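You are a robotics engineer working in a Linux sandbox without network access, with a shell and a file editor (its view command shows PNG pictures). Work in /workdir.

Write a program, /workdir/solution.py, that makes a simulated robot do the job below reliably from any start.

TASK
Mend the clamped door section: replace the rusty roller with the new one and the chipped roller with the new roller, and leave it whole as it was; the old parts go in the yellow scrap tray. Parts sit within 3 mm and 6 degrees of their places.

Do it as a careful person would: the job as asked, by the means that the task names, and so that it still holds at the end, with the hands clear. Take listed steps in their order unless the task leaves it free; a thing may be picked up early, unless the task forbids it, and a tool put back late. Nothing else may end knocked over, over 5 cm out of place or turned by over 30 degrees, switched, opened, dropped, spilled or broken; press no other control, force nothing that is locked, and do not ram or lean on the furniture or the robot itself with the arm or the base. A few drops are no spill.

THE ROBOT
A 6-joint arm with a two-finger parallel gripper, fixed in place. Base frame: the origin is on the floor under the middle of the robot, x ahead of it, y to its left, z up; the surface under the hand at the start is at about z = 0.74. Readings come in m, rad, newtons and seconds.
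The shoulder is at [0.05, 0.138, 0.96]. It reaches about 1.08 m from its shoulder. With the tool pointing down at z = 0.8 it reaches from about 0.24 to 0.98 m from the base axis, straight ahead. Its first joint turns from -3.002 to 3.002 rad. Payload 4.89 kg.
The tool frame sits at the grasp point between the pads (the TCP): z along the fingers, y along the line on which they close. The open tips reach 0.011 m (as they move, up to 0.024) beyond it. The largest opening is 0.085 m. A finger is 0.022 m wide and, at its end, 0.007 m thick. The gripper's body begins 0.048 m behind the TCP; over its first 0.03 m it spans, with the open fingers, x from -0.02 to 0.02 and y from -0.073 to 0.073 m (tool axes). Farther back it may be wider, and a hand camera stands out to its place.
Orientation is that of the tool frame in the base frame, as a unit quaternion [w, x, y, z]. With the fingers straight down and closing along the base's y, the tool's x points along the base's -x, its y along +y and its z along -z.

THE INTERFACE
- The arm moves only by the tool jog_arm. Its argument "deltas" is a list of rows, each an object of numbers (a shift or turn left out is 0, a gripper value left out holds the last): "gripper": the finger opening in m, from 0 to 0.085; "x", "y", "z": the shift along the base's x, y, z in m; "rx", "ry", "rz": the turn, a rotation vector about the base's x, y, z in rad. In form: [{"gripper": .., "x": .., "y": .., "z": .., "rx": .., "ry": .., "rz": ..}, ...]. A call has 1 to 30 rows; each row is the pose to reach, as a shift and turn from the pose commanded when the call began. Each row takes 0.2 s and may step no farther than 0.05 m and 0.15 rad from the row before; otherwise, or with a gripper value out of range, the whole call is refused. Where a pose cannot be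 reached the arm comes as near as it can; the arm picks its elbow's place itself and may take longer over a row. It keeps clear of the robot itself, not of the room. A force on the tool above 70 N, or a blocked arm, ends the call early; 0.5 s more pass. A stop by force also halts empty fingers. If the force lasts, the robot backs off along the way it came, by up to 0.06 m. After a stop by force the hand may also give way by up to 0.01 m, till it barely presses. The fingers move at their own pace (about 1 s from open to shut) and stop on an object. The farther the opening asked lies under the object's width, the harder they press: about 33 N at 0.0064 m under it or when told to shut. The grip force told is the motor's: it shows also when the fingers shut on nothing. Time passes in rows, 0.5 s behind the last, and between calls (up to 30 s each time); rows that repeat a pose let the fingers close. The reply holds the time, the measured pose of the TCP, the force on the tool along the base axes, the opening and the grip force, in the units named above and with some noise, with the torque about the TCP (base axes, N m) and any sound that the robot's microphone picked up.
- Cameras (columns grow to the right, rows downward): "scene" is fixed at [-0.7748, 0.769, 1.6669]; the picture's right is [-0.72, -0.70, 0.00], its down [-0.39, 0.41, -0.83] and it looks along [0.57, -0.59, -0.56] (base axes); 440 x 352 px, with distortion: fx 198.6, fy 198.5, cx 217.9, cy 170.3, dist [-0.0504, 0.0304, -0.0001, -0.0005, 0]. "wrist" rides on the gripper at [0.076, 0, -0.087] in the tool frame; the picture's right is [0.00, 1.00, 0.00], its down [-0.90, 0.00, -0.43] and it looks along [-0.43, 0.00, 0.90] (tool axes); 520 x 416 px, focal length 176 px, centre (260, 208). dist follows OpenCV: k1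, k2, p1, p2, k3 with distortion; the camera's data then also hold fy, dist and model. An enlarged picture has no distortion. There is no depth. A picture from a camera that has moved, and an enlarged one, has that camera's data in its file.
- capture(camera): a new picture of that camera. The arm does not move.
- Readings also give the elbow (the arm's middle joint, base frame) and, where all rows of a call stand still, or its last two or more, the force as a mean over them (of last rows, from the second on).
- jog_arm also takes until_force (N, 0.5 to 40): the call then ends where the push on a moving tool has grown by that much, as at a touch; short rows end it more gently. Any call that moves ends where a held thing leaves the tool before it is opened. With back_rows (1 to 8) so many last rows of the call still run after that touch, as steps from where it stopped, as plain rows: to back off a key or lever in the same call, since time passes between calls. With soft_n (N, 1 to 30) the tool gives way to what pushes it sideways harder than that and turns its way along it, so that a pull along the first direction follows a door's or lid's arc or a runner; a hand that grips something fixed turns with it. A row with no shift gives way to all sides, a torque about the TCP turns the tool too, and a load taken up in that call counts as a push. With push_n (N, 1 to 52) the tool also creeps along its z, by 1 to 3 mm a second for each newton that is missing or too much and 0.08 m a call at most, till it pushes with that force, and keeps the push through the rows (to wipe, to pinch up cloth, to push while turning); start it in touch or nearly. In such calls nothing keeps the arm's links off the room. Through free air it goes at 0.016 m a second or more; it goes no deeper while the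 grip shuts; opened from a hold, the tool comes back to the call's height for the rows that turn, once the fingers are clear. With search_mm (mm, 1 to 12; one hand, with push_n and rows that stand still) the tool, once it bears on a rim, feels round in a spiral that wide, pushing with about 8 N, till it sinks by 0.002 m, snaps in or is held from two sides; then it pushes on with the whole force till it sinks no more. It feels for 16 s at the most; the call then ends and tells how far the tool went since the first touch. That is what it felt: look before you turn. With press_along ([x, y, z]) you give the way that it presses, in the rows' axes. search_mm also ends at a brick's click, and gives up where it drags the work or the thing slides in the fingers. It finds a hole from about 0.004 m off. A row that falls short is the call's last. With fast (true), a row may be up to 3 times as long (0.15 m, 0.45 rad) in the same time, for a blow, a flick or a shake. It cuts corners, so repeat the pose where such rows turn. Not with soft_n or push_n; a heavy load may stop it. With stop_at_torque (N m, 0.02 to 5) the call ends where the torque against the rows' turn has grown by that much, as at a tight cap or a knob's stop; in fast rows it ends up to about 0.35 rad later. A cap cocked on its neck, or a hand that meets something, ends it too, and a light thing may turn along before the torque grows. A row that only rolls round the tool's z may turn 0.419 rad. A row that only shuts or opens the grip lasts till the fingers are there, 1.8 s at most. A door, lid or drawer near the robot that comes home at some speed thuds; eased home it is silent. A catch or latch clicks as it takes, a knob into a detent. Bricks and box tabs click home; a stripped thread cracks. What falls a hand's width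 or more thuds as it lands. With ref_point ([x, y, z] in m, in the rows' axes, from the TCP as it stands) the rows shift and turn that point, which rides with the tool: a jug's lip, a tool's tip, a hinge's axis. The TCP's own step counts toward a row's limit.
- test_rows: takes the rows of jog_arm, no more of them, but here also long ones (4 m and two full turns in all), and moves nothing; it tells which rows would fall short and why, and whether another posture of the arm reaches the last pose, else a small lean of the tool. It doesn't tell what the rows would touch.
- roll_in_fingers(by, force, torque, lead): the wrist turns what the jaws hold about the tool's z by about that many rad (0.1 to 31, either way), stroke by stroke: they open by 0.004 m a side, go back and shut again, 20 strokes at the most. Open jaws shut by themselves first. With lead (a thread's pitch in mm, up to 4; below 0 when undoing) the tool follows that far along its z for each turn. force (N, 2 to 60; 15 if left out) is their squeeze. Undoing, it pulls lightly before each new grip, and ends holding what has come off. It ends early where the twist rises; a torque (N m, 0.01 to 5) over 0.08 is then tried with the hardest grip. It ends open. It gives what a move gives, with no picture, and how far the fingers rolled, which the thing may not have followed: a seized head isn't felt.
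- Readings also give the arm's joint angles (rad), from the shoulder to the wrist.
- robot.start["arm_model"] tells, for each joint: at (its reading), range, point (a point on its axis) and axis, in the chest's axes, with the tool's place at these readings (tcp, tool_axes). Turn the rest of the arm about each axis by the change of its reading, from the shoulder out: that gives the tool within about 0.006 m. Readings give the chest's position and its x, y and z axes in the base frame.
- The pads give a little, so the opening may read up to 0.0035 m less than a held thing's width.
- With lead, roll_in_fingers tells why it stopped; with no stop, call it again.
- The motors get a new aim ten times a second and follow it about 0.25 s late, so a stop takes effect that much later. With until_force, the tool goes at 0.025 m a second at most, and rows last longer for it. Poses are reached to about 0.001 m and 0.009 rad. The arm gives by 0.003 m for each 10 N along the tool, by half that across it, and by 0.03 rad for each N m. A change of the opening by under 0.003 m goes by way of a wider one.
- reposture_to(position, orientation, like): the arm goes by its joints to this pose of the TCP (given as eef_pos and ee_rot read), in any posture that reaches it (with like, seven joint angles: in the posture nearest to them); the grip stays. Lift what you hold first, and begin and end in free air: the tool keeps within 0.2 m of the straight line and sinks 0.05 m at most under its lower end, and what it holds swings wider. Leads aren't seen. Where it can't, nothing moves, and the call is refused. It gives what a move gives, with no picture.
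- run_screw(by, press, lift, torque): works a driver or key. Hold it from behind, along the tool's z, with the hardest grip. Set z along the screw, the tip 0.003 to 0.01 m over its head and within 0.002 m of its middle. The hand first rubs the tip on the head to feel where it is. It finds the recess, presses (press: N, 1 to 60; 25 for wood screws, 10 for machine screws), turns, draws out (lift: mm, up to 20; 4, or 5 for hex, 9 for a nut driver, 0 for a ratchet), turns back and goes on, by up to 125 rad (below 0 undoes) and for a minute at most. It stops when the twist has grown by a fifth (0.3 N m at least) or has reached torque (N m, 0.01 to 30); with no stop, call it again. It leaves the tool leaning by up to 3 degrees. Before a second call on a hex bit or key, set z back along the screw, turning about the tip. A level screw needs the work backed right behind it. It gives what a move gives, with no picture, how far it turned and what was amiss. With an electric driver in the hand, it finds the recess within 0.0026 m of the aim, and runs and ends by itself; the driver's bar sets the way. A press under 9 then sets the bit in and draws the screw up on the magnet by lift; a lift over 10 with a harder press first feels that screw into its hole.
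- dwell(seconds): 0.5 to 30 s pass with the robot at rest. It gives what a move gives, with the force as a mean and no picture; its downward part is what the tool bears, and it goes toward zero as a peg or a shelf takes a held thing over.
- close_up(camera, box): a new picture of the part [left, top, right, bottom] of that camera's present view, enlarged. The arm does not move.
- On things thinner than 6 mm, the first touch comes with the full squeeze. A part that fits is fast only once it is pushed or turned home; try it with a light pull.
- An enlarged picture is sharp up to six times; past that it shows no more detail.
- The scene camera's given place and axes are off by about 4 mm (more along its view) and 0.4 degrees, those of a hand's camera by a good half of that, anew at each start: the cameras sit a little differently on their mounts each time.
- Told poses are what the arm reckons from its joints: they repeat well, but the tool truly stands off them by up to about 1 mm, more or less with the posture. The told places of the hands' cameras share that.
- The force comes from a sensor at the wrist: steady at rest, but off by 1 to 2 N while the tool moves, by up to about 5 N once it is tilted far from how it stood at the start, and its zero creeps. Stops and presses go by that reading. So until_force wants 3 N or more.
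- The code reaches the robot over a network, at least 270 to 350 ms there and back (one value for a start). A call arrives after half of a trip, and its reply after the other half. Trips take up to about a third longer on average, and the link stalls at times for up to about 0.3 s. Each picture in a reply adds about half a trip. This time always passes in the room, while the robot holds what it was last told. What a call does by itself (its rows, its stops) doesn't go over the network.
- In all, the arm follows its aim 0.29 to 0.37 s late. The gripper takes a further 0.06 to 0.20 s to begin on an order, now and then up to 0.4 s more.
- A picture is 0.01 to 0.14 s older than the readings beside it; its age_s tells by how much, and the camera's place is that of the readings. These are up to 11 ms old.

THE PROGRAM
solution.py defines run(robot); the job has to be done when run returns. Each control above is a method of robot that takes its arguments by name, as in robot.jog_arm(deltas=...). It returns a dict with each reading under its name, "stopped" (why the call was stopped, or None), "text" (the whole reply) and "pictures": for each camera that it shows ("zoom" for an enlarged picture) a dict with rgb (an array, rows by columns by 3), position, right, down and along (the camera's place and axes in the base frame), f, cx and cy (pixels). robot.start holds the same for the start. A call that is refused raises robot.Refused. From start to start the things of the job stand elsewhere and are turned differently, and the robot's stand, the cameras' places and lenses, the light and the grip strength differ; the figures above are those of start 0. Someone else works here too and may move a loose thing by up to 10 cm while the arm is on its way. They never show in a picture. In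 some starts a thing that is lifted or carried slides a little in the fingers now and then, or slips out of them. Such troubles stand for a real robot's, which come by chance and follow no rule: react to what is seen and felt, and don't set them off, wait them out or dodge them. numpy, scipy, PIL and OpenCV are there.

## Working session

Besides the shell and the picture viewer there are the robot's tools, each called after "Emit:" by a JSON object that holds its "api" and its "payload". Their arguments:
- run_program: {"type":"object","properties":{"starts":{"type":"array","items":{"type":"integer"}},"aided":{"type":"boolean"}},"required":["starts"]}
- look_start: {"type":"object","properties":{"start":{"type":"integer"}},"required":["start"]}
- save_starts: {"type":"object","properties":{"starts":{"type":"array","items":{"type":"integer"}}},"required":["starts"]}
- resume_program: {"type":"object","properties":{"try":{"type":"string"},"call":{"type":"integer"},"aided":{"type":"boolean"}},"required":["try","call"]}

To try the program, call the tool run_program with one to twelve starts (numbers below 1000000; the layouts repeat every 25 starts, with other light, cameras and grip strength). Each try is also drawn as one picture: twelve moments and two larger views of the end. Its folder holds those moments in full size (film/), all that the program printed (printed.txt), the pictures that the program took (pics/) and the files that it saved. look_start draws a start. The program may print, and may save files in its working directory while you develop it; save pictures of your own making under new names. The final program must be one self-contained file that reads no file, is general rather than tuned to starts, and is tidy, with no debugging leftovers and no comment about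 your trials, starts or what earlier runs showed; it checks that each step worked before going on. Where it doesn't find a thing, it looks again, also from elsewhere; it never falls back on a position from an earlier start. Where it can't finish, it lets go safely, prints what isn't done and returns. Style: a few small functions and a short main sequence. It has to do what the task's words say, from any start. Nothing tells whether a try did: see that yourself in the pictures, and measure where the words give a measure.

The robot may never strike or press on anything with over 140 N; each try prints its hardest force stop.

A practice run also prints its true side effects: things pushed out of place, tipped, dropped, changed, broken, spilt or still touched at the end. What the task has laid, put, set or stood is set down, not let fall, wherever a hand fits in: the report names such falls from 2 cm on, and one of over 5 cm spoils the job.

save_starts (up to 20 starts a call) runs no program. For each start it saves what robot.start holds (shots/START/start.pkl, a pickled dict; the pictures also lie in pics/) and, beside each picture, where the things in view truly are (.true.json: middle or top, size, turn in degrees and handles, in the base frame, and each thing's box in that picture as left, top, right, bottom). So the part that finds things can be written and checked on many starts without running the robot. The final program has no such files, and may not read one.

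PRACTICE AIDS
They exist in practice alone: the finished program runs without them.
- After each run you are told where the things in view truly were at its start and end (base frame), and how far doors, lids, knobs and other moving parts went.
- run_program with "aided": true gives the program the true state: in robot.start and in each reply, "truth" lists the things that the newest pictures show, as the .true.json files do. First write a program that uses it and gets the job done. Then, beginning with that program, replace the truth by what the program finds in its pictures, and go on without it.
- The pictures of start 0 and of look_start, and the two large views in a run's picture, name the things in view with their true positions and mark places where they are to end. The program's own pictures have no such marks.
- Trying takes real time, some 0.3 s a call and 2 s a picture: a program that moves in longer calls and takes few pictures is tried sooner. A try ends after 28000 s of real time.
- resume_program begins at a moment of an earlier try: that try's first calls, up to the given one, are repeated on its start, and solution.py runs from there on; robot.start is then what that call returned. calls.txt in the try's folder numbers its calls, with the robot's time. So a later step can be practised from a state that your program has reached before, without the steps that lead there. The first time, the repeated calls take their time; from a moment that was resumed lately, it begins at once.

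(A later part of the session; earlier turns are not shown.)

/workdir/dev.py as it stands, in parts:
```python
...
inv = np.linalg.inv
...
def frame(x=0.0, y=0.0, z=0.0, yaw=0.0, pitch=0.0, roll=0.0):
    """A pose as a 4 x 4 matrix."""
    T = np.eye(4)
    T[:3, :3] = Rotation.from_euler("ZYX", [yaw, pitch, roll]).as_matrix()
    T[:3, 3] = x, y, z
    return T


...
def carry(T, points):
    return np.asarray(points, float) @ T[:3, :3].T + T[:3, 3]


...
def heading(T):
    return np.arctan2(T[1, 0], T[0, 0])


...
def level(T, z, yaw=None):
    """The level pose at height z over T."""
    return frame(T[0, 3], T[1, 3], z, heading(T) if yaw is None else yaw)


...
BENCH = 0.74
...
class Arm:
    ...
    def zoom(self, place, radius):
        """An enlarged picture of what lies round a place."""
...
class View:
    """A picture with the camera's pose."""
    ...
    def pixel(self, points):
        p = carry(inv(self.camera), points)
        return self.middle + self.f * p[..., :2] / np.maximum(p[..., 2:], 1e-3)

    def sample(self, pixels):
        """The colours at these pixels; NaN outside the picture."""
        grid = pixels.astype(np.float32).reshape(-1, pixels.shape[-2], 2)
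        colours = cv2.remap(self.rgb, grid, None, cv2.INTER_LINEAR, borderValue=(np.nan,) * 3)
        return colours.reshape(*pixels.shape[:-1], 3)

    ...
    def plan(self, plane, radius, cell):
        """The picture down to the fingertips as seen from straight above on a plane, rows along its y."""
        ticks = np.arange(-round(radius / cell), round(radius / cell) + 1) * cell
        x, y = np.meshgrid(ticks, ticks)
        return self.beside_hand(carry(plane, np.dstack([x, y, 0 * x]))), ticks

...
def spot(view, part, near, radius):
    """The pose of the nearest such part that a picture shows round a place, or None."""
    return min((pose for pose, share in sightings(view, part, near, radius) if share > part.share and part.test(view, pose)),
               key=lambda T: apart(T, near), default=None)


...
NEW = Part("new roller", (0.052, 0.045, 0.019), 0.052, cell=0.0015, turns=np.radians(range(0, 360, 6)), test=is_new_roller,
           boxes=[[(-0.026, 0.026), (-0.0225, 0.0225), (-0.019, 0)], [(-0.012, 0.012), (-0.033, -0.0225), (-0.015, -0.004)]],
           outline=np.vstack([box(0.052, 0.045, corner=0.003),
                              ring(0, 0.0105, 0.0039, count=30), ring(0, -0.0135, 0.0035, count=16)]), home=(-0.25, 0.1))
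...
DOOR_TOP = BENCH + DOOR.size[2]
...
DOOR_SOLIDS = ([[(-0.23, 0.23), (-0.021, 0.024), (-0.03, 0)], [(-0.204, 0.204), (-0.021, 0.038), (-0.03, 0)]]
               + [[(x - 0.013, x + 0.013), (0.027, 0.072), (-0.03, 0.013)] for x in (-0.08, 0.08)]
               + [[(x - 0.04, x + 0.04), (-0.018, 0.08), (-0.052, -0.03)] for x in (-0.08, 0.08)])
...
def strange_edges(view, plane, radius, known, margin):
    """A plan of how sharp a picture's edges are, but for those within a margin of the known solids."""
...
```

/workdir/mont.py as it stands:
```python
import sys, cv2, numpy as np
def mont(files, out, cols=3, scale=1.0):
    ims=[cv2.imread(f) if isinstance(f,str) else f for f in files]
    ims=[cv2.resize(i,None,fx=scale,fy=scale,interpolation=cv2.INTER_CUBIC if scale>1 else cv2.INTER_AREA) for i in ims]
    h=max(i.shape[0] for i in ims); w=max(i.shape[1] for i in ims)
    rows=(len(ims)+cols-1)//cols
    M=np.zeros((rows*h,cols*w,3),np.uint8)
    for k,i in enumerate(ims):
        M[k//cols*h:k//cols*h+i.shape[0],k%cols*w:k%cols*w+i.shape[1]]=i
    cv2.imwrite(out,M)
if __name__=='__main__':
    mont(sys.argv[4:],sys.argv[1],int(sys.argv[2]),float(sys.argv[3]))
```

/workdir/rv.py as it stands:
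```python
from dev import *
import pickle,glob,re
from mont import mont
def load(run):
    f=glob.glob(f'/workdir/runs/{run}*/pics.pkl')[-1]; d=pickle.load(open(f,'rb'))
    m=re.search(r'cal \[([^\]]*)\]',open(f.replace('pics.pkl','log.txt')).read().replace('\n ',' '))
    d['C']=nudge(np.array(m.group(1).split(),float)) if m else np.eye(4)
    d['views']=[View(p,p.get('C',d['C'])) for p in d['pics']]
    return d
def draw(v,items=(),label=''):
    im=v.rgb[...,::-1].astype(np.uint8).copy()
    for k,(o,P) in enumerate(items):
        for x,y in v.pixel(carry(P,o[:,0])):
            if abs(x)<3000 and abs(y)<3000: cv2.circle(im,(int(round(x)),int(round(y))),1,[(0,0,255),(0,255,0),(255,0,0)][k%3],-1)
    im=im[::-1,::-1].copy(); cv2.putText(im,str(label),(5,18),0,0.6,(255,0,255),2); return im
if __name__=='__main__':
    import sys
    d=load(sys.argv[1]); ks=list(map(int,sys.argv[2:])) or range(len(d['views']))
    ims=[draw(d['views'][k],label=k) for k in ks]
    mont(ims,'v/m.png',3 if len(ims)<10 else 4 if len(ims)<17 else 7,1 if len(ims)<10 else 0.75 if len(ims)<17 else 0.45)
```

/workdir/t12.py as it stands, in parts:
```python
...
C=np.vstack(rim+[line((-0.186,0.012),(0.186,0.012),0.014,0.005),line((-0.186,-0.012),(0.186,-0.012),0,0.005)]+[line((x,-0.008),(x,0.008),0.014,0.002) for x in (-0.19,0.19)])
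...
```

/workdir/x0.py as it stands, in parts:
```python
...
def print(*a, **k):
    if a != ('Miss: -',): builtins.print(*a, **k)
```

View /workdir/v/m.png

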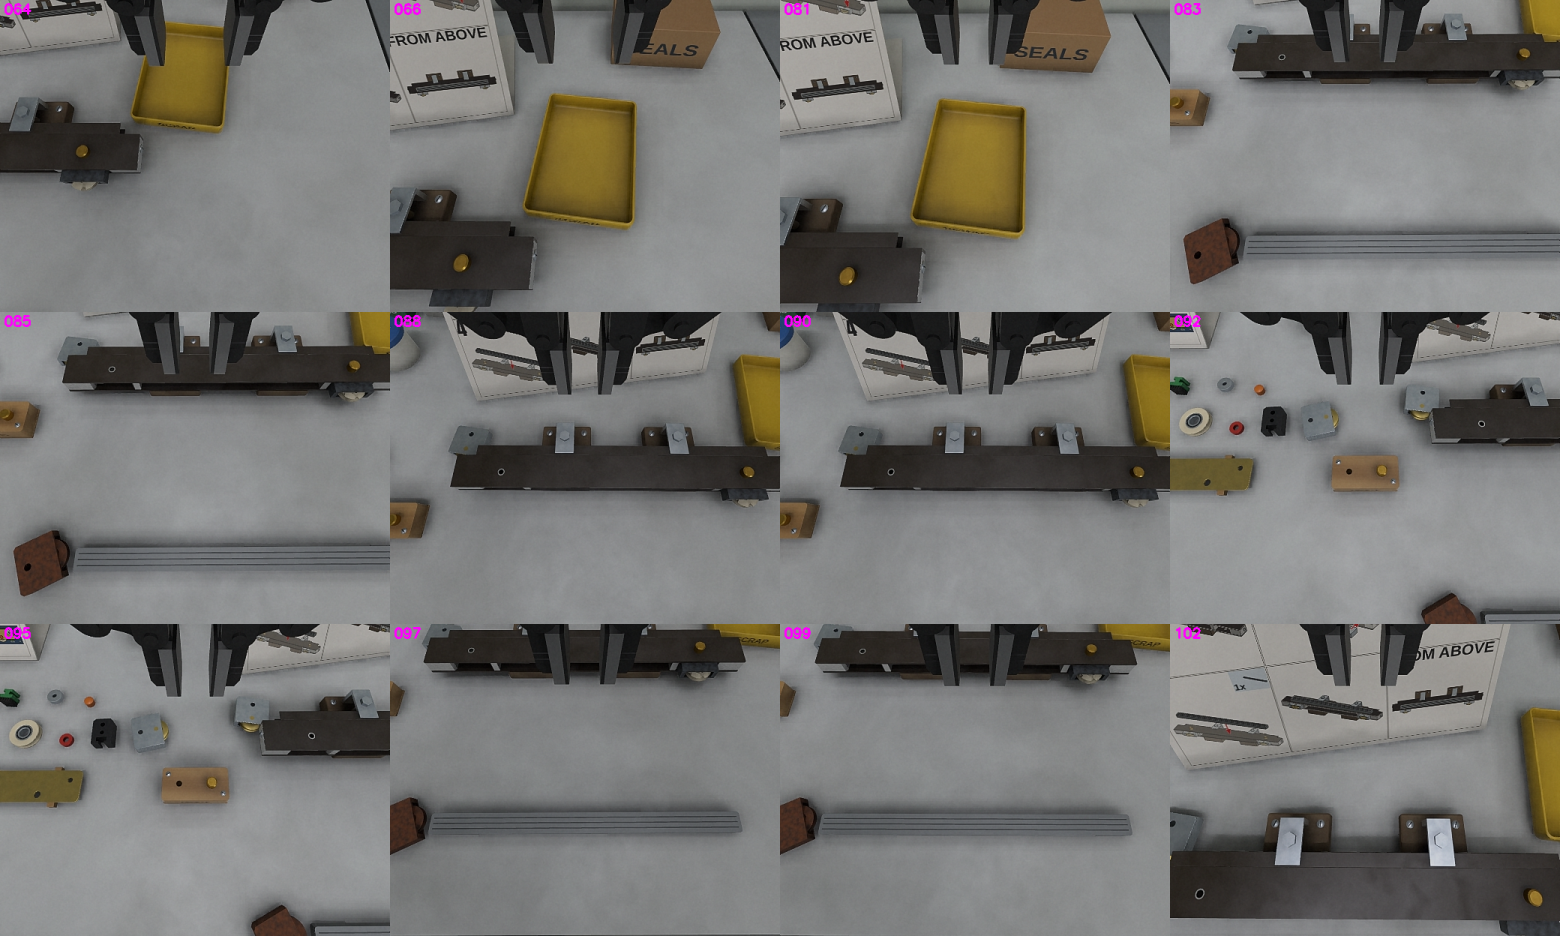

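```bash
cd /workdir; cat > t55.py <<'EOF'
from dev import *
import glob,json,sys
from mont import mont
def pics(run):
    out={}
    for f in sorted(glob.glob(f'/workdir/runs/{run}/pics/*zoom.png')):
        p=json.load(open(f[:-3]+'json')); p['rgb']=cv2.imread(f)[...,::-1].copy(); out[int(f.split('/')[-1][:3])]=View(p,np.eye(4))
    return out
def show(V,ks,cols=4,s=0.75):
    ims=[]
    for k in ks:
        im=V[k].rgb[::-1,::-1,::-1].astype(np.uint8).copy(); cv2.putText(im,str(k),(5,18),0,0.6,(255,0,255),2); ims.append(im)
    mont(ims,'/workdir/v/m.png',cols,s)
if __name__=='__main__':
    V=pics('049_start219'); D=frame(0.64,0.4,0,-np.pi/4)
    ks=[k for k in V if 80<k<165]
    print([(k,np.round(carry(inv(D),V[k].camera[:3,3])[:2]+[0,0.076],2).tolist()) for k in ks])
    print(carry(inv(D),[0.312,0.396,0]))
    show(V,[k for k in ks if k>102][:12])
EOF
python3 t55.py
```

```text
[(81, [0.28, 0.06]), (83, [-0.05, -0.13]), (85, [-0.05, -0.13]), (88, [-0.05, -0.0]), (90, [-0.05, -0.0]), (92, [-0.32, -0.06]), (95, [-0.32, -0.06]), (97, [-0.0, -0.18]), (99, [0.0, -0.18]), (102, [0.0, 0.12]), (104, [0.0, 0.12]), (106, [0.0, 0.06]), (110, [0.28, 0.06]), (112, [-0.05, -0.13]), (114, [-0.05, -0.13]), (116, [-0.05, -0.0]), (119, [-0.05, -0.0]), (121, [-0.32, -0.06]), (123, [-0.32, -0.06]), (125, [0.0, -0.18]), (128, [0.0, -0.18]), (130, [0.0, 0.12]), (132, [0.0, 0.12]), (134, [0.0, 0.06]), (138, [0.28, 0.06]), (140, [-0.05, -0.13]), (142, [-0.05, -0.13]), (145, [-0.05, -0.0]), (147, [-0.05, -0.0]), (149, [0.08, -0.04]), (151, [-0.32, -0.06]), (154, [-0.32, -0.06]), (156, [0.0, -0.18]), (158, [0.0, -0.18]), (160, [0.0, 0.12]), (162, [0.0, 0.12])]
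[-0.2291026  -0.23475945  0.        ]
```

View /workdir/v/m.png

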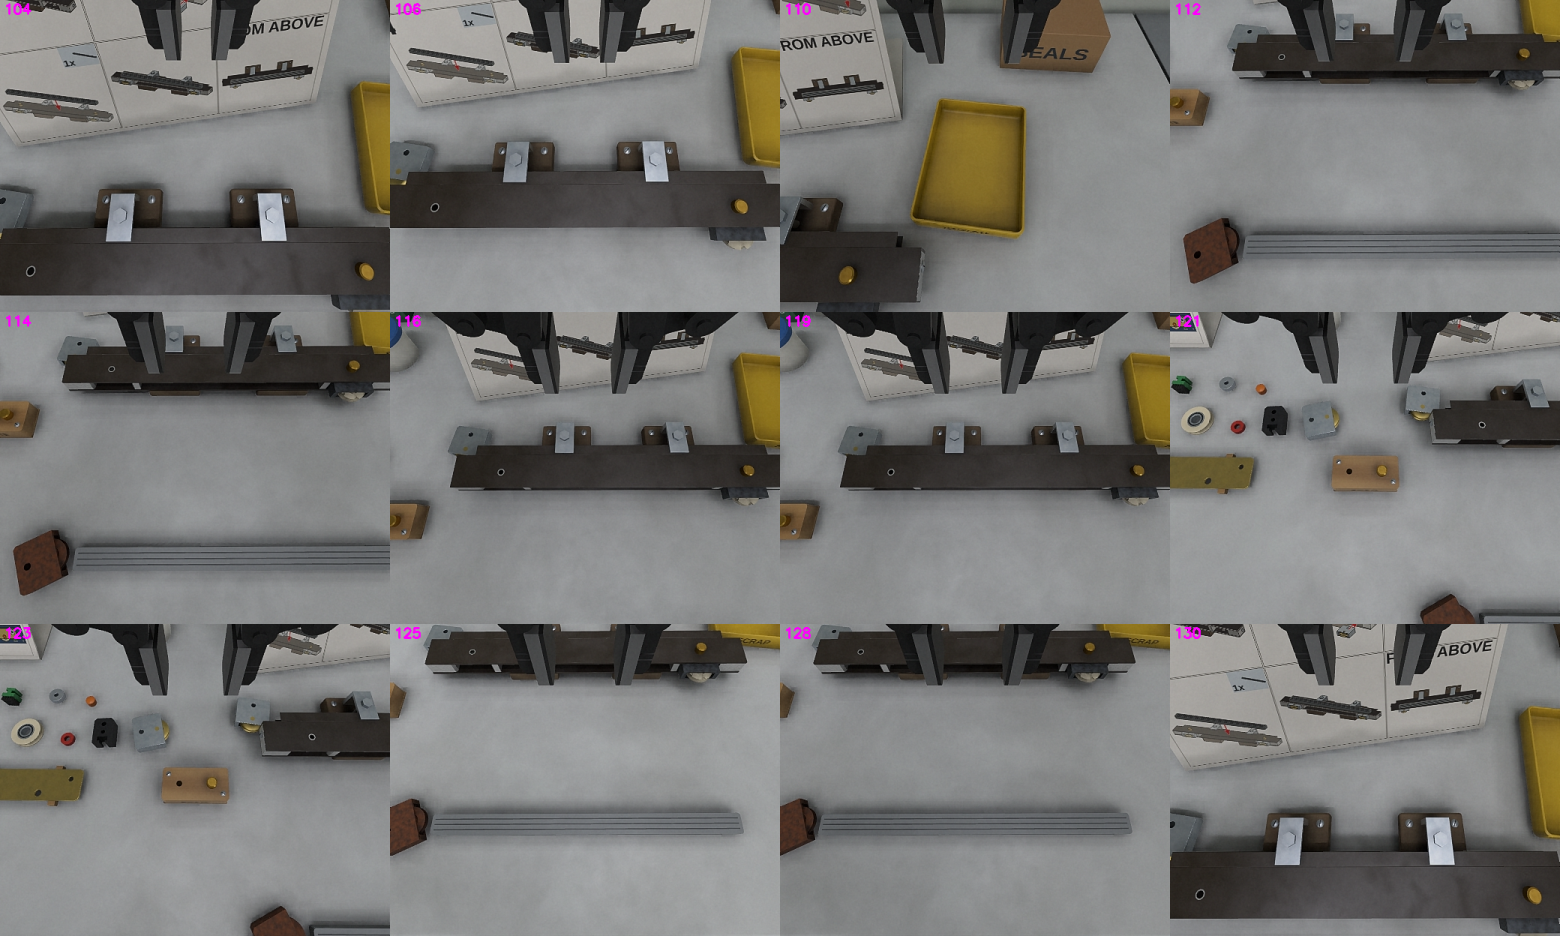

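```bash
cd /workdir; cat > t56.py <<'EOF'
from t55 import *
ims=[]
for run in ('049_start216','049_start218','049_start213'):
    V=pics(run)
    for k,v in V.items():
        if v.f<600 or k<60: continue
        # close pictures of a roller on the bench
        ray=v.camera[:3,:3]@np.array([(260-v.middle[0])/v.f,(208-v.middle[1])/v.f,1]); P=v.camera[:3,3]+ray*(0.759-v.camera[2,3])/ray[2]
        if v.camera[2,3]>0.95 : continue
        T=spot(v,NEW,frame(*P),0.03)
        if T is None: continue
        im,_=View(v.picture,np.eye(4)).plan(T,0.03,0.00015) if False else (None,None)
        t=np.arange(-200,200)*0.00015; x,y=np.meshgrid(t,-t)
        im=np.nan_to_num(v.sample(v.pixel(carry(T,np.dstack([x,y,0*x])))))
        face=im[70:330,50:350]; m=np.median(face,(0,1))
        e=np.clip((im/m-1)*400+128,0,255).astype(np.uint8)[...,::-1].copy()
        cv2.putText(e,f'{run[-3:]} {k}',(5,18),0,0.6,(255,0,255),2); ims.append(e)
print(len(ims)); mont(ims[:16],'v/m.png',4,0.9)
EOF
python3 t56.py; grep -h "< locate rivet block" runs/045_start186/log.txt runs/04[56]*/log.txt | head -8
```

```text
1
  < locate rivet block(-0.3257 -0.0596 0.7700 y-0.0)
  < locate rivet block(-0.3257 -0.0596 0.7700 y-0.0)
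  < locate rivet block(-0.3244 -0.0613 0.7700 y-0.2)
  < locate rivet block(-0.3243 -0.0605 0.7700 y0.1)
  < locate rivet block(-0.3249 -0.0617 0.7700 y0.2)
  < locate rivet block(-0.3250 -0.0613 0.7700 y-0.1)
  < locate rivet block(-0.3256 -0.0614 0.7700 y0.1)
  < locate rivet block(-0.3248 -0.0613 0.7700 y0.1)
```

View /workdir/v/m.png

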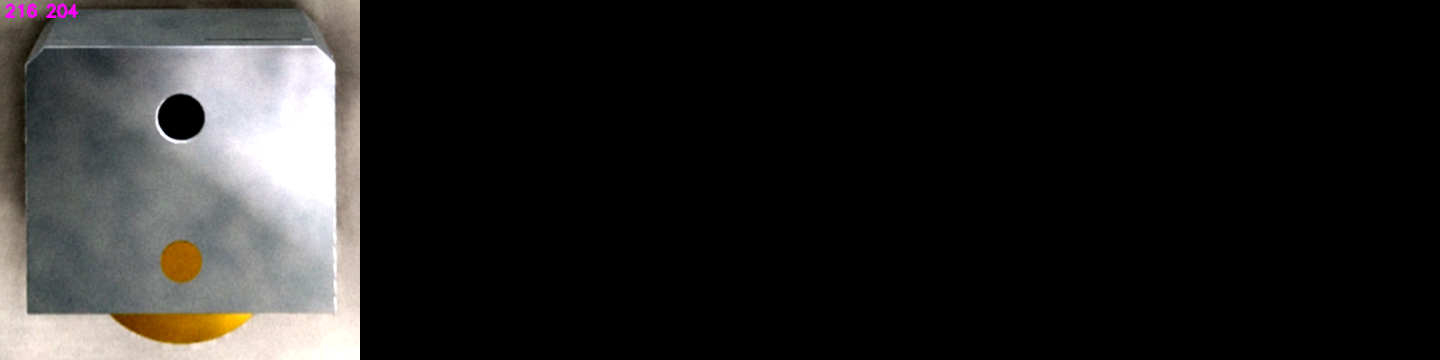

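```bash
cd /workdir; cat > t56.py <<'EOF'
from t55 import *
View.beside_hand=lambda s,p:s.sample(s.pixel(p))
def face(v,T,cell=0.00015):
    t=np.arange(-200,200)*cell; x,y=np.meshgrid(t,-t)
    return np.nan_to_num(v.sample(v.pixel(carry(T,np.dstack([x,y,0*x])))))
if __name__=='__main__':
  ims=[]
  for run in sys.argv[1:]:
    V=pics(run)
    for k,v in V.items():
        if v.f<500 or k<60 or v.camera[2,3]>0.95: continue
        ray=v.camera[:3,:3]@np.array([(260-v.middle[0])/v.f,(208-v.middle[1])/v.f,1]); P=v.camera[:3,3]+ray*(0.759-v.camera[2,3])/ray[2]
        T=spot(v,NEW,frame(*P),0.03)
        if T is None: continue
        im=face(v,T); m=np.median(im[70:330,50:350],(0,1))
        e=np.clip((im/m-1)*400+128,0,255).astype(np.uint8)[...,::-1].copy()
        cv2.putText(e,f'{run[-3:]} {k}',(5,18),0,0.6,(255,0,255),2); ims.append(e)
  print(len(ims)); mont(ims[:20],'v/m.png',5,0.8)
EOF
python3 t56.py 049_start216 049_start218 049_start213
```

```text
16
```

View /workdir/v/m.png

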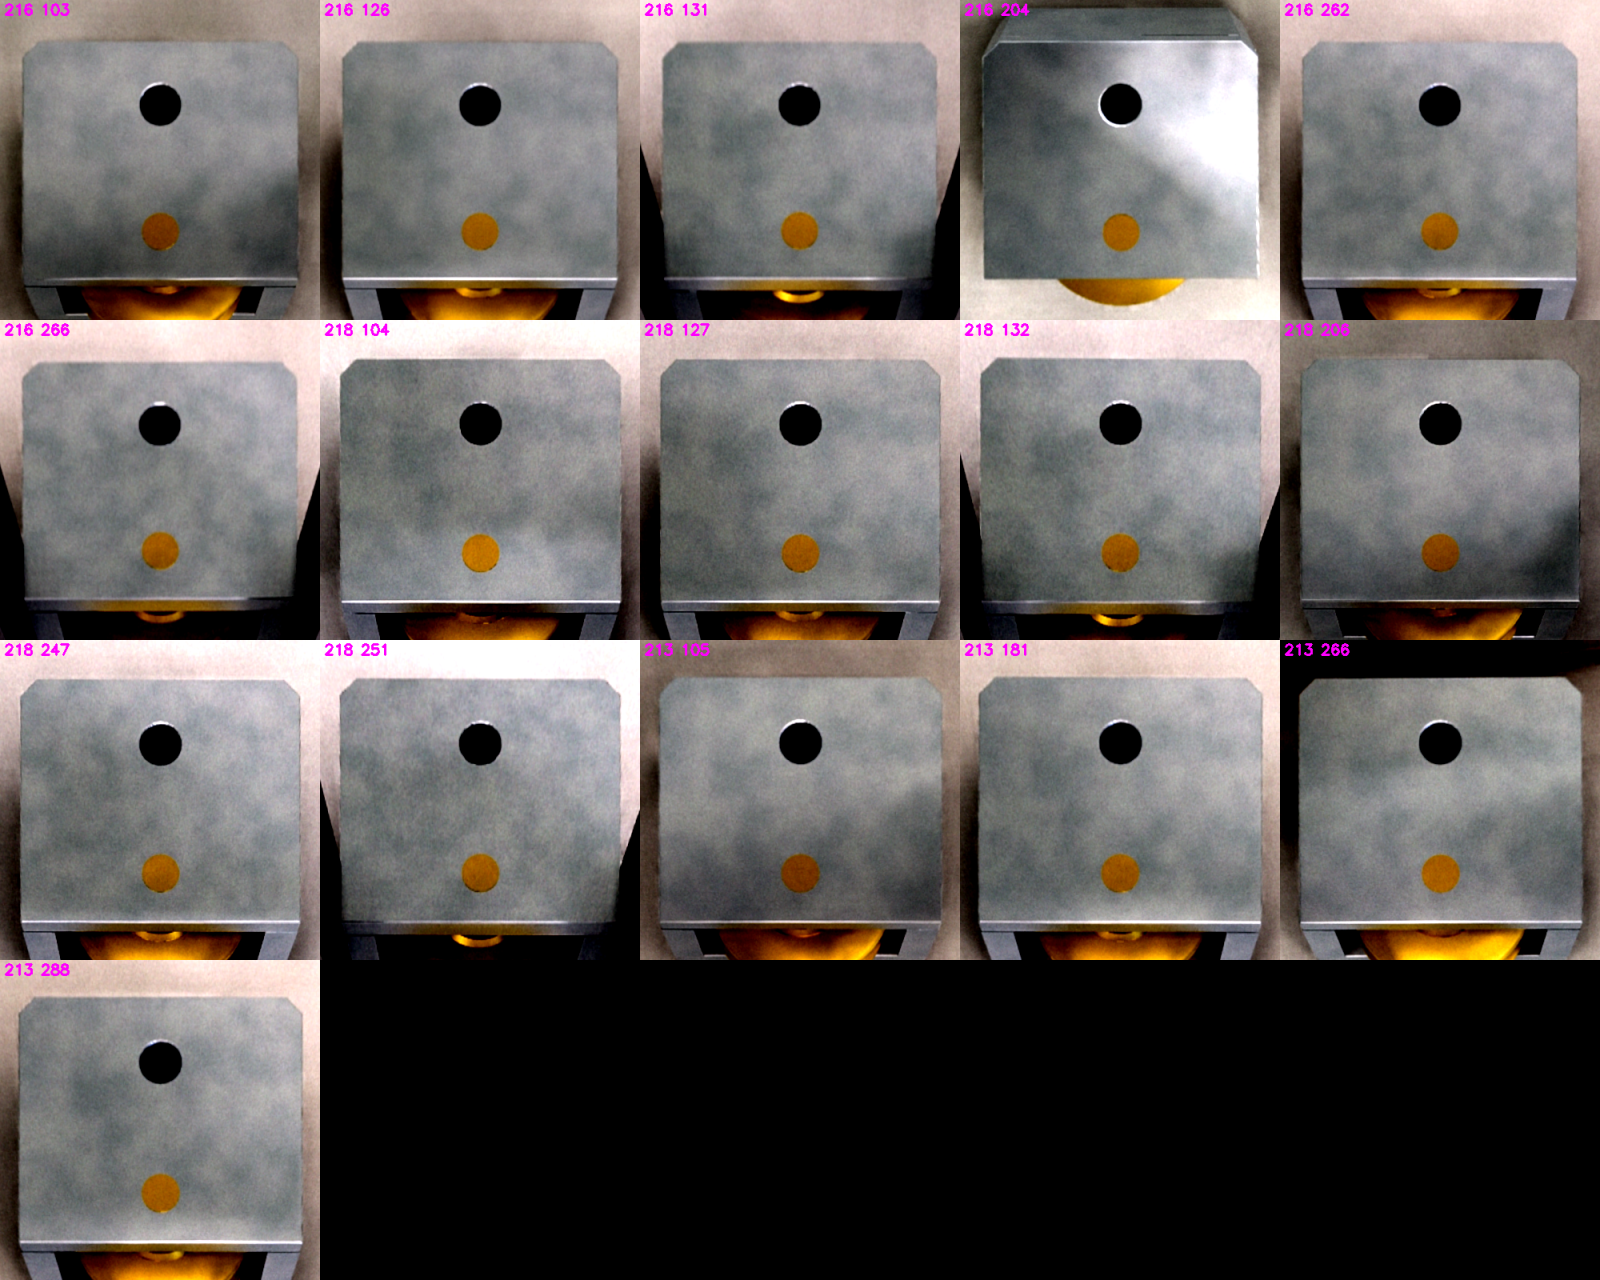

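```bash
cd /workdir; grep -h "sound\|hear" runs/046_start209/log.txt | cut -c1-230 | head -20; awk '/> insert_roller/,/> refit_rivet/' runs/046_start209/log.txt | grep -v "< fit\|< best" | tail -8 | cut -c1-220; awk '/> scrap_roller/,/> set_down/' runs/046_start209/log.txt | grep "until_force=35" | cut -c1-200; cat > t57.py <<'EOF'
from t56 import *
import pickle
out=[]
for run in sys.argv[1:]:
    V=pics(run)
    for k,v in V.items():
        if v.f<500 or k<40 or v.camera[2,3]>0.95: continue
        ray=v.camera[:3,:3]@np.array([(260-v.middle[0])/v.f,(208-v.middle[1])/v.f,1]); P=v.camera[:3,3]+ray*(0.759-v.camera[2,3])/ray[2]
        T=spot(v,NEW,frame(*P),0.03)
        if T is not None: out.append((run,k,face(v,T),np.linalg.norm(v.camera[:3,3]-T[:3,3])))
pickle.dump(out,open('v/faces_%s.pkl'%sys.argv[1],'wb')); print(len(out))
EOF
python3 t57.py 049_start216 049_start218 049_start213 049_start210 049_start211 049_start212 046_start203 & python3 t57.py 046_start209 049_start214 049_start215 049_start217 046_start207 045_start201 045_start200; wait
```

```text
    #25 t54 jog 8 until_force=35 (-0.0001 0.0004 0.8383 y90.0) lean0 F(0.8 0.9 -0.9) w0.0240  heard: pop 
    #38 t86 jog 9 until_force=35 (-0.1650 0.0002 0.8480 y-0.1) lean0 F(0.6 0.3 -1.1) w0.0140  heard: pop 
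      #151 t329 jog 15 (-0.1686 -0.1295 0.8520 y-58.5) lean7 F(0.1 1.3 -0.4) w0.0000 stopped in row 11: the held thing left the tool; heard: thud 
    #252 t543 jog 22 until_force=20 (-0.1657 -0.0005 0.8186 y-0.2) lean0 F(-1.7 -4.7 14.9) w0.0140  heard: snap 
    #260 t562 jog 9 until_force=35 (0.1648 0.0001 0.8480 y0.3) lean0 F(-0.1 1.3 -1.8) w0.0140  heard: pop 
    #361 t786 jog 22 until_force=20 (0.1649 -0.0004 0.8184 y-0.1) lean0 F(-0.6 -3.2 14.6) w0.0140  heard: snap 
  #377 t824 jog 16 until_force=12 (0.0002 0.0005 0.8189 y89.8) lean0 F(0.8 1.1 -1.1) w0.0240 stopped in row 16: the force on the tool changed heard: snap 
  #344 t743 jog 5 (0.1653 -0.0737 0.7968 y0.1) lean0 F(-0.0 0.7 -2.2) w0.0520  
  #345 t744 jog 2 (0.1651 -0.0737 0.7924 y0.1) lean0 F(0.4 0.7 -1.7) w0.0520  
    #346 pic62 new rol(0.1647 -0.0503 0.7780 y0.0)t0
    HELD new roller [-0.0004 -0.     -0.0001] tilt 0 want 0
  < seen_hold rel[-0.0238 -0.0005  0.0048]lean0
  #347 t750 jog 22 until_force=6 (0.1651 -0.0333 0.7922 y-0.1) lean0 F(-0.3 -0.7 -2.0) w0.0520 stopped in row 22: the force on the tool changed 
  #348 t752 jog 3 (0.1649 -0.0333 0.7924 y-0.1) lean0 F(-0.2 0.4 -1.2) w0.0664  
> refit_rivet
  #55 t128 jog 17 until_force=35 (-0.1657 -0.0790 0.7911 y0.0) lean0 F(0.7 1.1 -0.2) w0.0520  
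      #72 t167 jog 13 until_force=35 (-0.1402 -0.0910 0.7678 y0.5) lean0 F(-0.2 0.9 -1.9) w0.0520  
      #73 t169 jog 7 until_force=35 (-0.1404 -0.0909 0.7882 y0.5) lean0 F(-0.0 1.3 -1.5) w0.0520  
      #95 t218 jog 3 until_force=35 (-0.3603 -0.1564 0.7681 y8.2) lean0 F(0.2 0.8 -1.3) w0.0520  
      #96 t220 jog 7 until_force=35 (-0.3604 -0.1568 0.7883 y8.2) lean0 F(-0.3 0.3 -1.2) w0.0520  
  #276 t605 jog 16 until_force=35 (0.1646 -0.0785 0.7912 y0.2) lean0 F(-0.3 1.1 -0.1) w0.0520  
27
18
```

```bash
cd /workdir; cat > t58.py <<'EOF'
import pickle,glob,numpy as np,cv2
from scipy import ndimage
F=[x for f in sorted(glob.glob('v/faces_*.pkl')) for x in pickle.load(open(f,'rb'))]
def grain(im,lo,hi,mode):
    im=cv2.resize(im,(120,120),interpolation=cv2.INTER_AREA)  # 0.5 mm
    t=(np.arange(120)-59.5)*0.0005; x,y=np.meshgrid(t,-t)
    mask=(abs(x)<0.022)&(abs(y)<0.019)&(np.hypot(x,y-0.0105)>0.0055)&(np.hypot(x,y+0.0135)>0.005)
    L=np.log(im+5); s=L.mean(2) if mode==0 else L[...,0]-L[...,2] if mode==1 else L[...,0]
    b=lambda r: ndimage.gaussian_filter(s*mask,r)/np.maximum(1e-6,ndimage.gaussian_filter(mask*1.0,r))
    g=(b(lo)-b(hi))[mask]; g-=g.mean(); return g/np.linalg.norm(g)
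for lo,hi,mode in ((1,3,0),(1.5,4,0),(2,5,0),(1.5,4,1),(2,6,1),(3,10,1)):
    G=np.array([grain(f[2],lo,hi,mode) for f in F]); C=G@G.T
    print(lo,hi,mode)
    runs=sorted({f[0] for f in F})
    print('  '+' | '.join(r[-3:]+': '+' '.join('%.2f'%C[i,[j for j,g in enumerate(F) if g[0]==r][0]] for i,f in enumerate(F) if f[0]==r)[5:] for r in runs))
print([(f[0][-3:],f[1]) for f in F])
EOF
python3 t58.py
```

```text
1 3 0
  200: 0.75 0.53 0.74 | 203: 0.75 0.73 0.71 | 207: 0.67 | 210: 0.72 0.71 0.68 0.64 0.67 | 211:  | 213: 0.65 0.72 0.68 | 214: 0.78 0.78 0.70 0.67 0.72 | 216: 0.77 0.76 0.57 0.01 0.07 | 217: 0.58 0.59 0.44 0.54 0.52 | 218: 0.72 0.70 0.61 0.04 0.03
1.5 4 0
  200: 0.74 0.55 0.76 | 203: 0.77 0.78 0.75 | 207: 0.81 | 210: 0.82 0.81 0.76 0.75 0.80 | 211:  | 213: 0.73 0.77 0.73 | 214: 0.79 0.80 0.70 0.69 0.75 | 216: 0.80 0.79 0.56 0.05 0.13 | 217: 0.71 0.69 0.48 0.69 0.68 | 218: 0.80 0.75 0.62 0.08 0.09
2 5 0
  200: 0.69 0.54 0.71 | 203: 0.74 0.77 0.72 | 207: 0.86 | 210: 0.85 0.83 0.74 0.78 0.83 | 211:  | 213: 0.74 0.77 0.72 | 214: 0.77 0.79 0.65 0.67 0.73 | 216: 0.78 0.77 0.49 0.10 0.19 | 217: 0.72 0.68 0.44 0.73 0.71 | 218: 0.79 0.71 0.54 0.11 0.12
1.5 4 1
  200: 0.90 0.83 0.83 | 203: 0.88 0.81 0.82 | 207: 0.71 | 210: 0.80 0.78 0.74 0.78 0.72 | 211:  | 213: 0.77 0.85 0.87 | 214: 0.91 0.89 0.84 0.83 0.82 | 216: 0.85 0.83 0.79 0.04 0.06 | 217: 0.70 0.64 0.62 0.65 0.58 | 218: 0.80 0.78 0.75 0.04 0.02
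2 6 1
  200: 0.94 0.90 0.91 | 203: 0.94 0.91 0.91 | 207: 0.86 | 210: 0.90 0.89 0.87 0.89 0.86 | 211:  | 213: 0.88 0.92 0.94 | 214: 0.95 0.93 0.89 0.90 0.91 | 216: 0.92 0.92 0.88 0.05 0.08 | 217: 0.83 0.80 0.75 0.80 0.73 | 218: 0.88 0.87 0.86 0.04 0.03
3 10 1
  200: 0.96 0.93 0.95 | 203: 0.97 0.95 0.95 | 207: 0.93 | 210: 0.93 0.94 0.92 0.93 0.91 | 211:  | 213: 0.94 0.91 0.95 | 214: 0.93 0.91 0.82 0.91 0.92 | 216: 0.94 0.95 0.90 0.07 0.08 | 217: 0.82 0.81 0.78 0.81 0.80 | 218: 0.88 0.85 0.89 0.02 0.04
[('214', 103), ('214', 127), ('214', 131), ('214', 205), ('214', 230), ('214', 234), ('217', 101), ('217', 125), ('217', 129), ('217', 203), ('217', 227), ('217', 231), ('207', 157), ('207', 268), ('200', 107), ('200', 132), ('200', 221), ('200', 246), ('216', 103), ('216', 126), ('216', 131), ('216', 204), ('216', 262), ('216', 266), ('218', 104), ('218', 127), ('218', 132), ('218', 206), ('218', 247), ('218', 251), ('213', 105), ('213', 181), ('213', 266), ('213', 288), ('210', 105), ('210', 128), ('210', 133), ('210', 207), ('210', 231), ('210', 235), ('211', 275), ('203', 107), ('203', 131), ('203', 223), ('203', 248)]
```

```bash
cd /workdir; cat > t59.py <<'EOF'
from t55 import *
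import rv,pickle
def patches(view,near,known):
    slope, ticks = strange_edges(view, near, 0.25, known, 0.007)
    edges = slope > 0.1
    labels, count = ndimage.label(ndimage.binary_dilation(edges, iterations=2))
    for label in range(1, count + 1):
        m=edges & (labels == label)
        (x, y), sides, turn = cv2.minAreaRect(ticks[np.argwhere(m)[:, ::-1]].astype(np.float32))
        if 0.038 < max(sides) < 0.085 and min(sides) > 0.01 and max(abs(x), abs(y)) < 0.12:
            yield near @ frame(x, y), np.round(sides,3), slope[m]
V=pics('049_start219'); D=frame(0.64,0.4,DOOR_TOP,-np.pi/4)
for k in (88,90,104,106,147,149):
    v=V[k]; c=carry(inv(D),v.camera[:3,3])
    for P,s,sl in patches(v,level(D@frame(c[0],c[1]+0.076),BENCH+0.019),[(D,b) for b in DOOR_SOLIDS]):
        print(k,np.round((inv(D)@P)[:2,3],3),s,len(sl),np.round(np.percentile(sl,[50,80,95]),2))
real=[];fake=[]
for f in sorted(glob.glob('runs/0[34]*/pics.pkl')):
    run=f.split('/')[1]; d=rv.load(run)
    for k,(p,v) in enumerate(zip(d['pics'],d['views'])):
        if not p.get('solids') or p['load'] or v.camera[2,3]<1.05 or not 300<v.f<420 or not p['truth']: continue
        near=level(p['T'],BENCH+0.019,heading(d['D']))
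        for P,s,sl in patches(v,near,p['solids']):
            ts=[t for t in p['truth'] if 'centre' in t and np.linalg.norm(np.array(t['centre'][:2])-P[:2,3])<0.04 and 'wheel' not in t['name']]
            row=(run,k,np.round((inv(d['D'])@P)[:2,3],3).tolist(),s.tolist(),len(sl),np.round(np.percentile(sl,[50,80,95]),2).tolist(),[(t['name'],t['tilt']) for t in ts])
            if any('roller' in t['name'] and t['centre'][2]<0.772 for t in ts): real.append(row)
            elif not ts: fake.append(row)
print(len(real),len(fake))
for r in sorted(real,key=lambda r:r[5][2])[:8]: print('real',r)
for r in sorted(fake,key=lambda r:r[5][2])[:30]: print('fake',r)
EOF
python3 t59.py 2>&1 | cut -c1-200
```

```text
104 [-0.001  0.056] [0.018 0.057] 84 [0.19 0.23 0.25]
106 [-0.001  0.057] [0.012 0.057] 43 [0.14 0.22 0.23]
220 136
real ('040_start105', 18, [-0.155, -0.141], [0.015, 0.056], 26, [0.12, 0.14, 0.19], [('new roller', 0)])
real ('041_start117', 31, [-0.216, -0.15], [0.042, 0.042], 51, [0.11, 0.14, 0.22], [('new roller', 90)])
real ('041_start117', 32, [-0.217, -0.149], [0.039, 0.039], 44, [0.12, 0.15, 0.22], [('new roller', 90)])
real ('042_start112', 20, [-0.087, -0.138], [0.07, 0.048], 153, [0.15, 0.21, 0.28], [('new roller', 0)])
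real ('040_start101', 15, [-0.228, -0.185], [0.044, 0.01], 18, [0.13, 0.25, 0.3], [('new roller', 0)])
real ('043_start112', 33, [-0.084, -0.138], [0.074, 0.044], 165, [0.16, 0.22, 0.3], [('new roller', 0)])
real ('042_start112', 19, [-0.086, -0.14], [0.07, 0.045], 154, [0.16, 0.23, 0.31], [('new roller', 0)])
real ('043_start112', 110, [-0.085, -0.138], [0.073, 0.044], 162, [0.17, 0.23, 0.31], [('new roller', 0)])
fake ('040_start101', 15, [-0.201, -0.032], [0.012, 0.041], 31, [0.11, 0.12, 0.13], [])
fake ('044_start112', 151, [0.002, 0.056], [0.058, 0.012], 22, [0.12, 0.13, 0.13], [])
fake ('040_start101', 42, [-0.203, -0.032], [0.011, 0.045], 33, [0.12, 0.13, 0.14], [])
fake ('043_start112', 112, [-0.0, 0.062], [0.015, 0.06], 27, [0.13, 0.14, 0.14], [])
fake ('044_start119', 149, [-0.209, -0.032], [0.012, 0.07], 53, [0.13, 0.14, 0.14], [])
fake ('044_start119', 163, [-0.017, 0.166], [0.042, 0.016], 23, [0.12, 0.13, 0.14], [])
fake ('040_start101', 41, [-0.202, -0.032], [0.011, 0.044], 32, [0.12, 0.14, 0.15], [])
fake ('042_start112', 23, [0.0, 0.062], [0.015, 0.06], 27, [0.12, 0.14, 0.15], [])
fake ('042_start112', 57, [0.0, 0.064], [0.018, 0.06], 25, [0.12, 0.13, 0.15], [])
fake ('042_start112', 126, [0.0, 0.062], [0.06, 0.015], 26, [0.13, 0.13, 0.15], [])
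fake ('043_start112', 35, [0.002, 0.056], [0.063, 0.017], 27, [0.13, 0.13, 0.15], [])
fake ('043_start119', 63, [-0.204, -0.034], [0.017, 0.072], 81, [0.13, 0.14, 0.15], [])
fake ('044_start112', 30, [0.003, 0.055], [0.059, 0.015], 25, [0.13, 0.14, 0.15], [])
fake ('044_start112', 150, [0.0, 0.062], [0.06, 0.015], 26, [0.14, 0.14, 0.15], [])
fake ('044_start119', 65, [-0.2, -0.036], [0.013, 0.047], 45, [0.13, 0.14, 0.15], [])
fake ('044_start119', 68, [-0.199, -0.035], [0.012, 0.048], 41, [0.13, 0.14, 0.15], [])
fake ('044_start119', 71, [-0.2, -0.035], [0.011, 0.039], 32, [0.13, 0.14, 0.15], [])
fake ('044_start119', 111, [-0.199, -0.035], [0.012, 0.048], 38, [0.12, 0.14, 0.15], [])
fake ('044_start119', 117, [-0.199, -0.035], [0.011, 0.039], 38, [0.12, 0.14, 0.15], [])
fake ('044_start119', 197, [-0.199, -0.035], [0.012, 0.038], 34, [0.12, 0.14, 0.15], [])
fake ('044_start119', 199, [-0.2, -0.035], [0.011, 0.039], 35, [0.13, 0.14, 0.15], [])
fake ('041_start110', 59, [-0.204, -0.034], [0.012, 0.066], 42, [0.13, 0.15, 0.16], [])
fake ('042_start118', 95, [-0.0, 0.063], [0.015, 0.06], 23, [0.11, 0.14, 0.16], [])
fake ('042_start118', 134, [0.002, 0.055], [0.059, 0.015], 25, [0.13, 0.14, 0.16], [])
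fake ('042_start124', 62, [-0.21, -0.031], [0.013, 0.066], 57, [0.13, 0.15, 0.16], [])
fake ('043_start112', 22, [-0.196, -0.038], [0.014, 0.061], 57, [0.14, 0.15, 0.16], [])
fake ('043_start112', 74, [0.0, 0.066], [0.06, 0.021], 29, [0.13, 0.14, 0.16], [])
fake ('043_start118', 120, [0.004, 0.055], [0.06, 0.017], 25, [0.13, 0.14, 0.16], [])
fake ('043_start118', 159, [0.0, 0.065], [0.06, 0.021], 28, [0.13, 0.15, 0.16], [])
fake ('043_start119', 73, [-0.209, -0.031], [0.012, 0.06], 44, [0.14, 0.15, 0.16], [])
```

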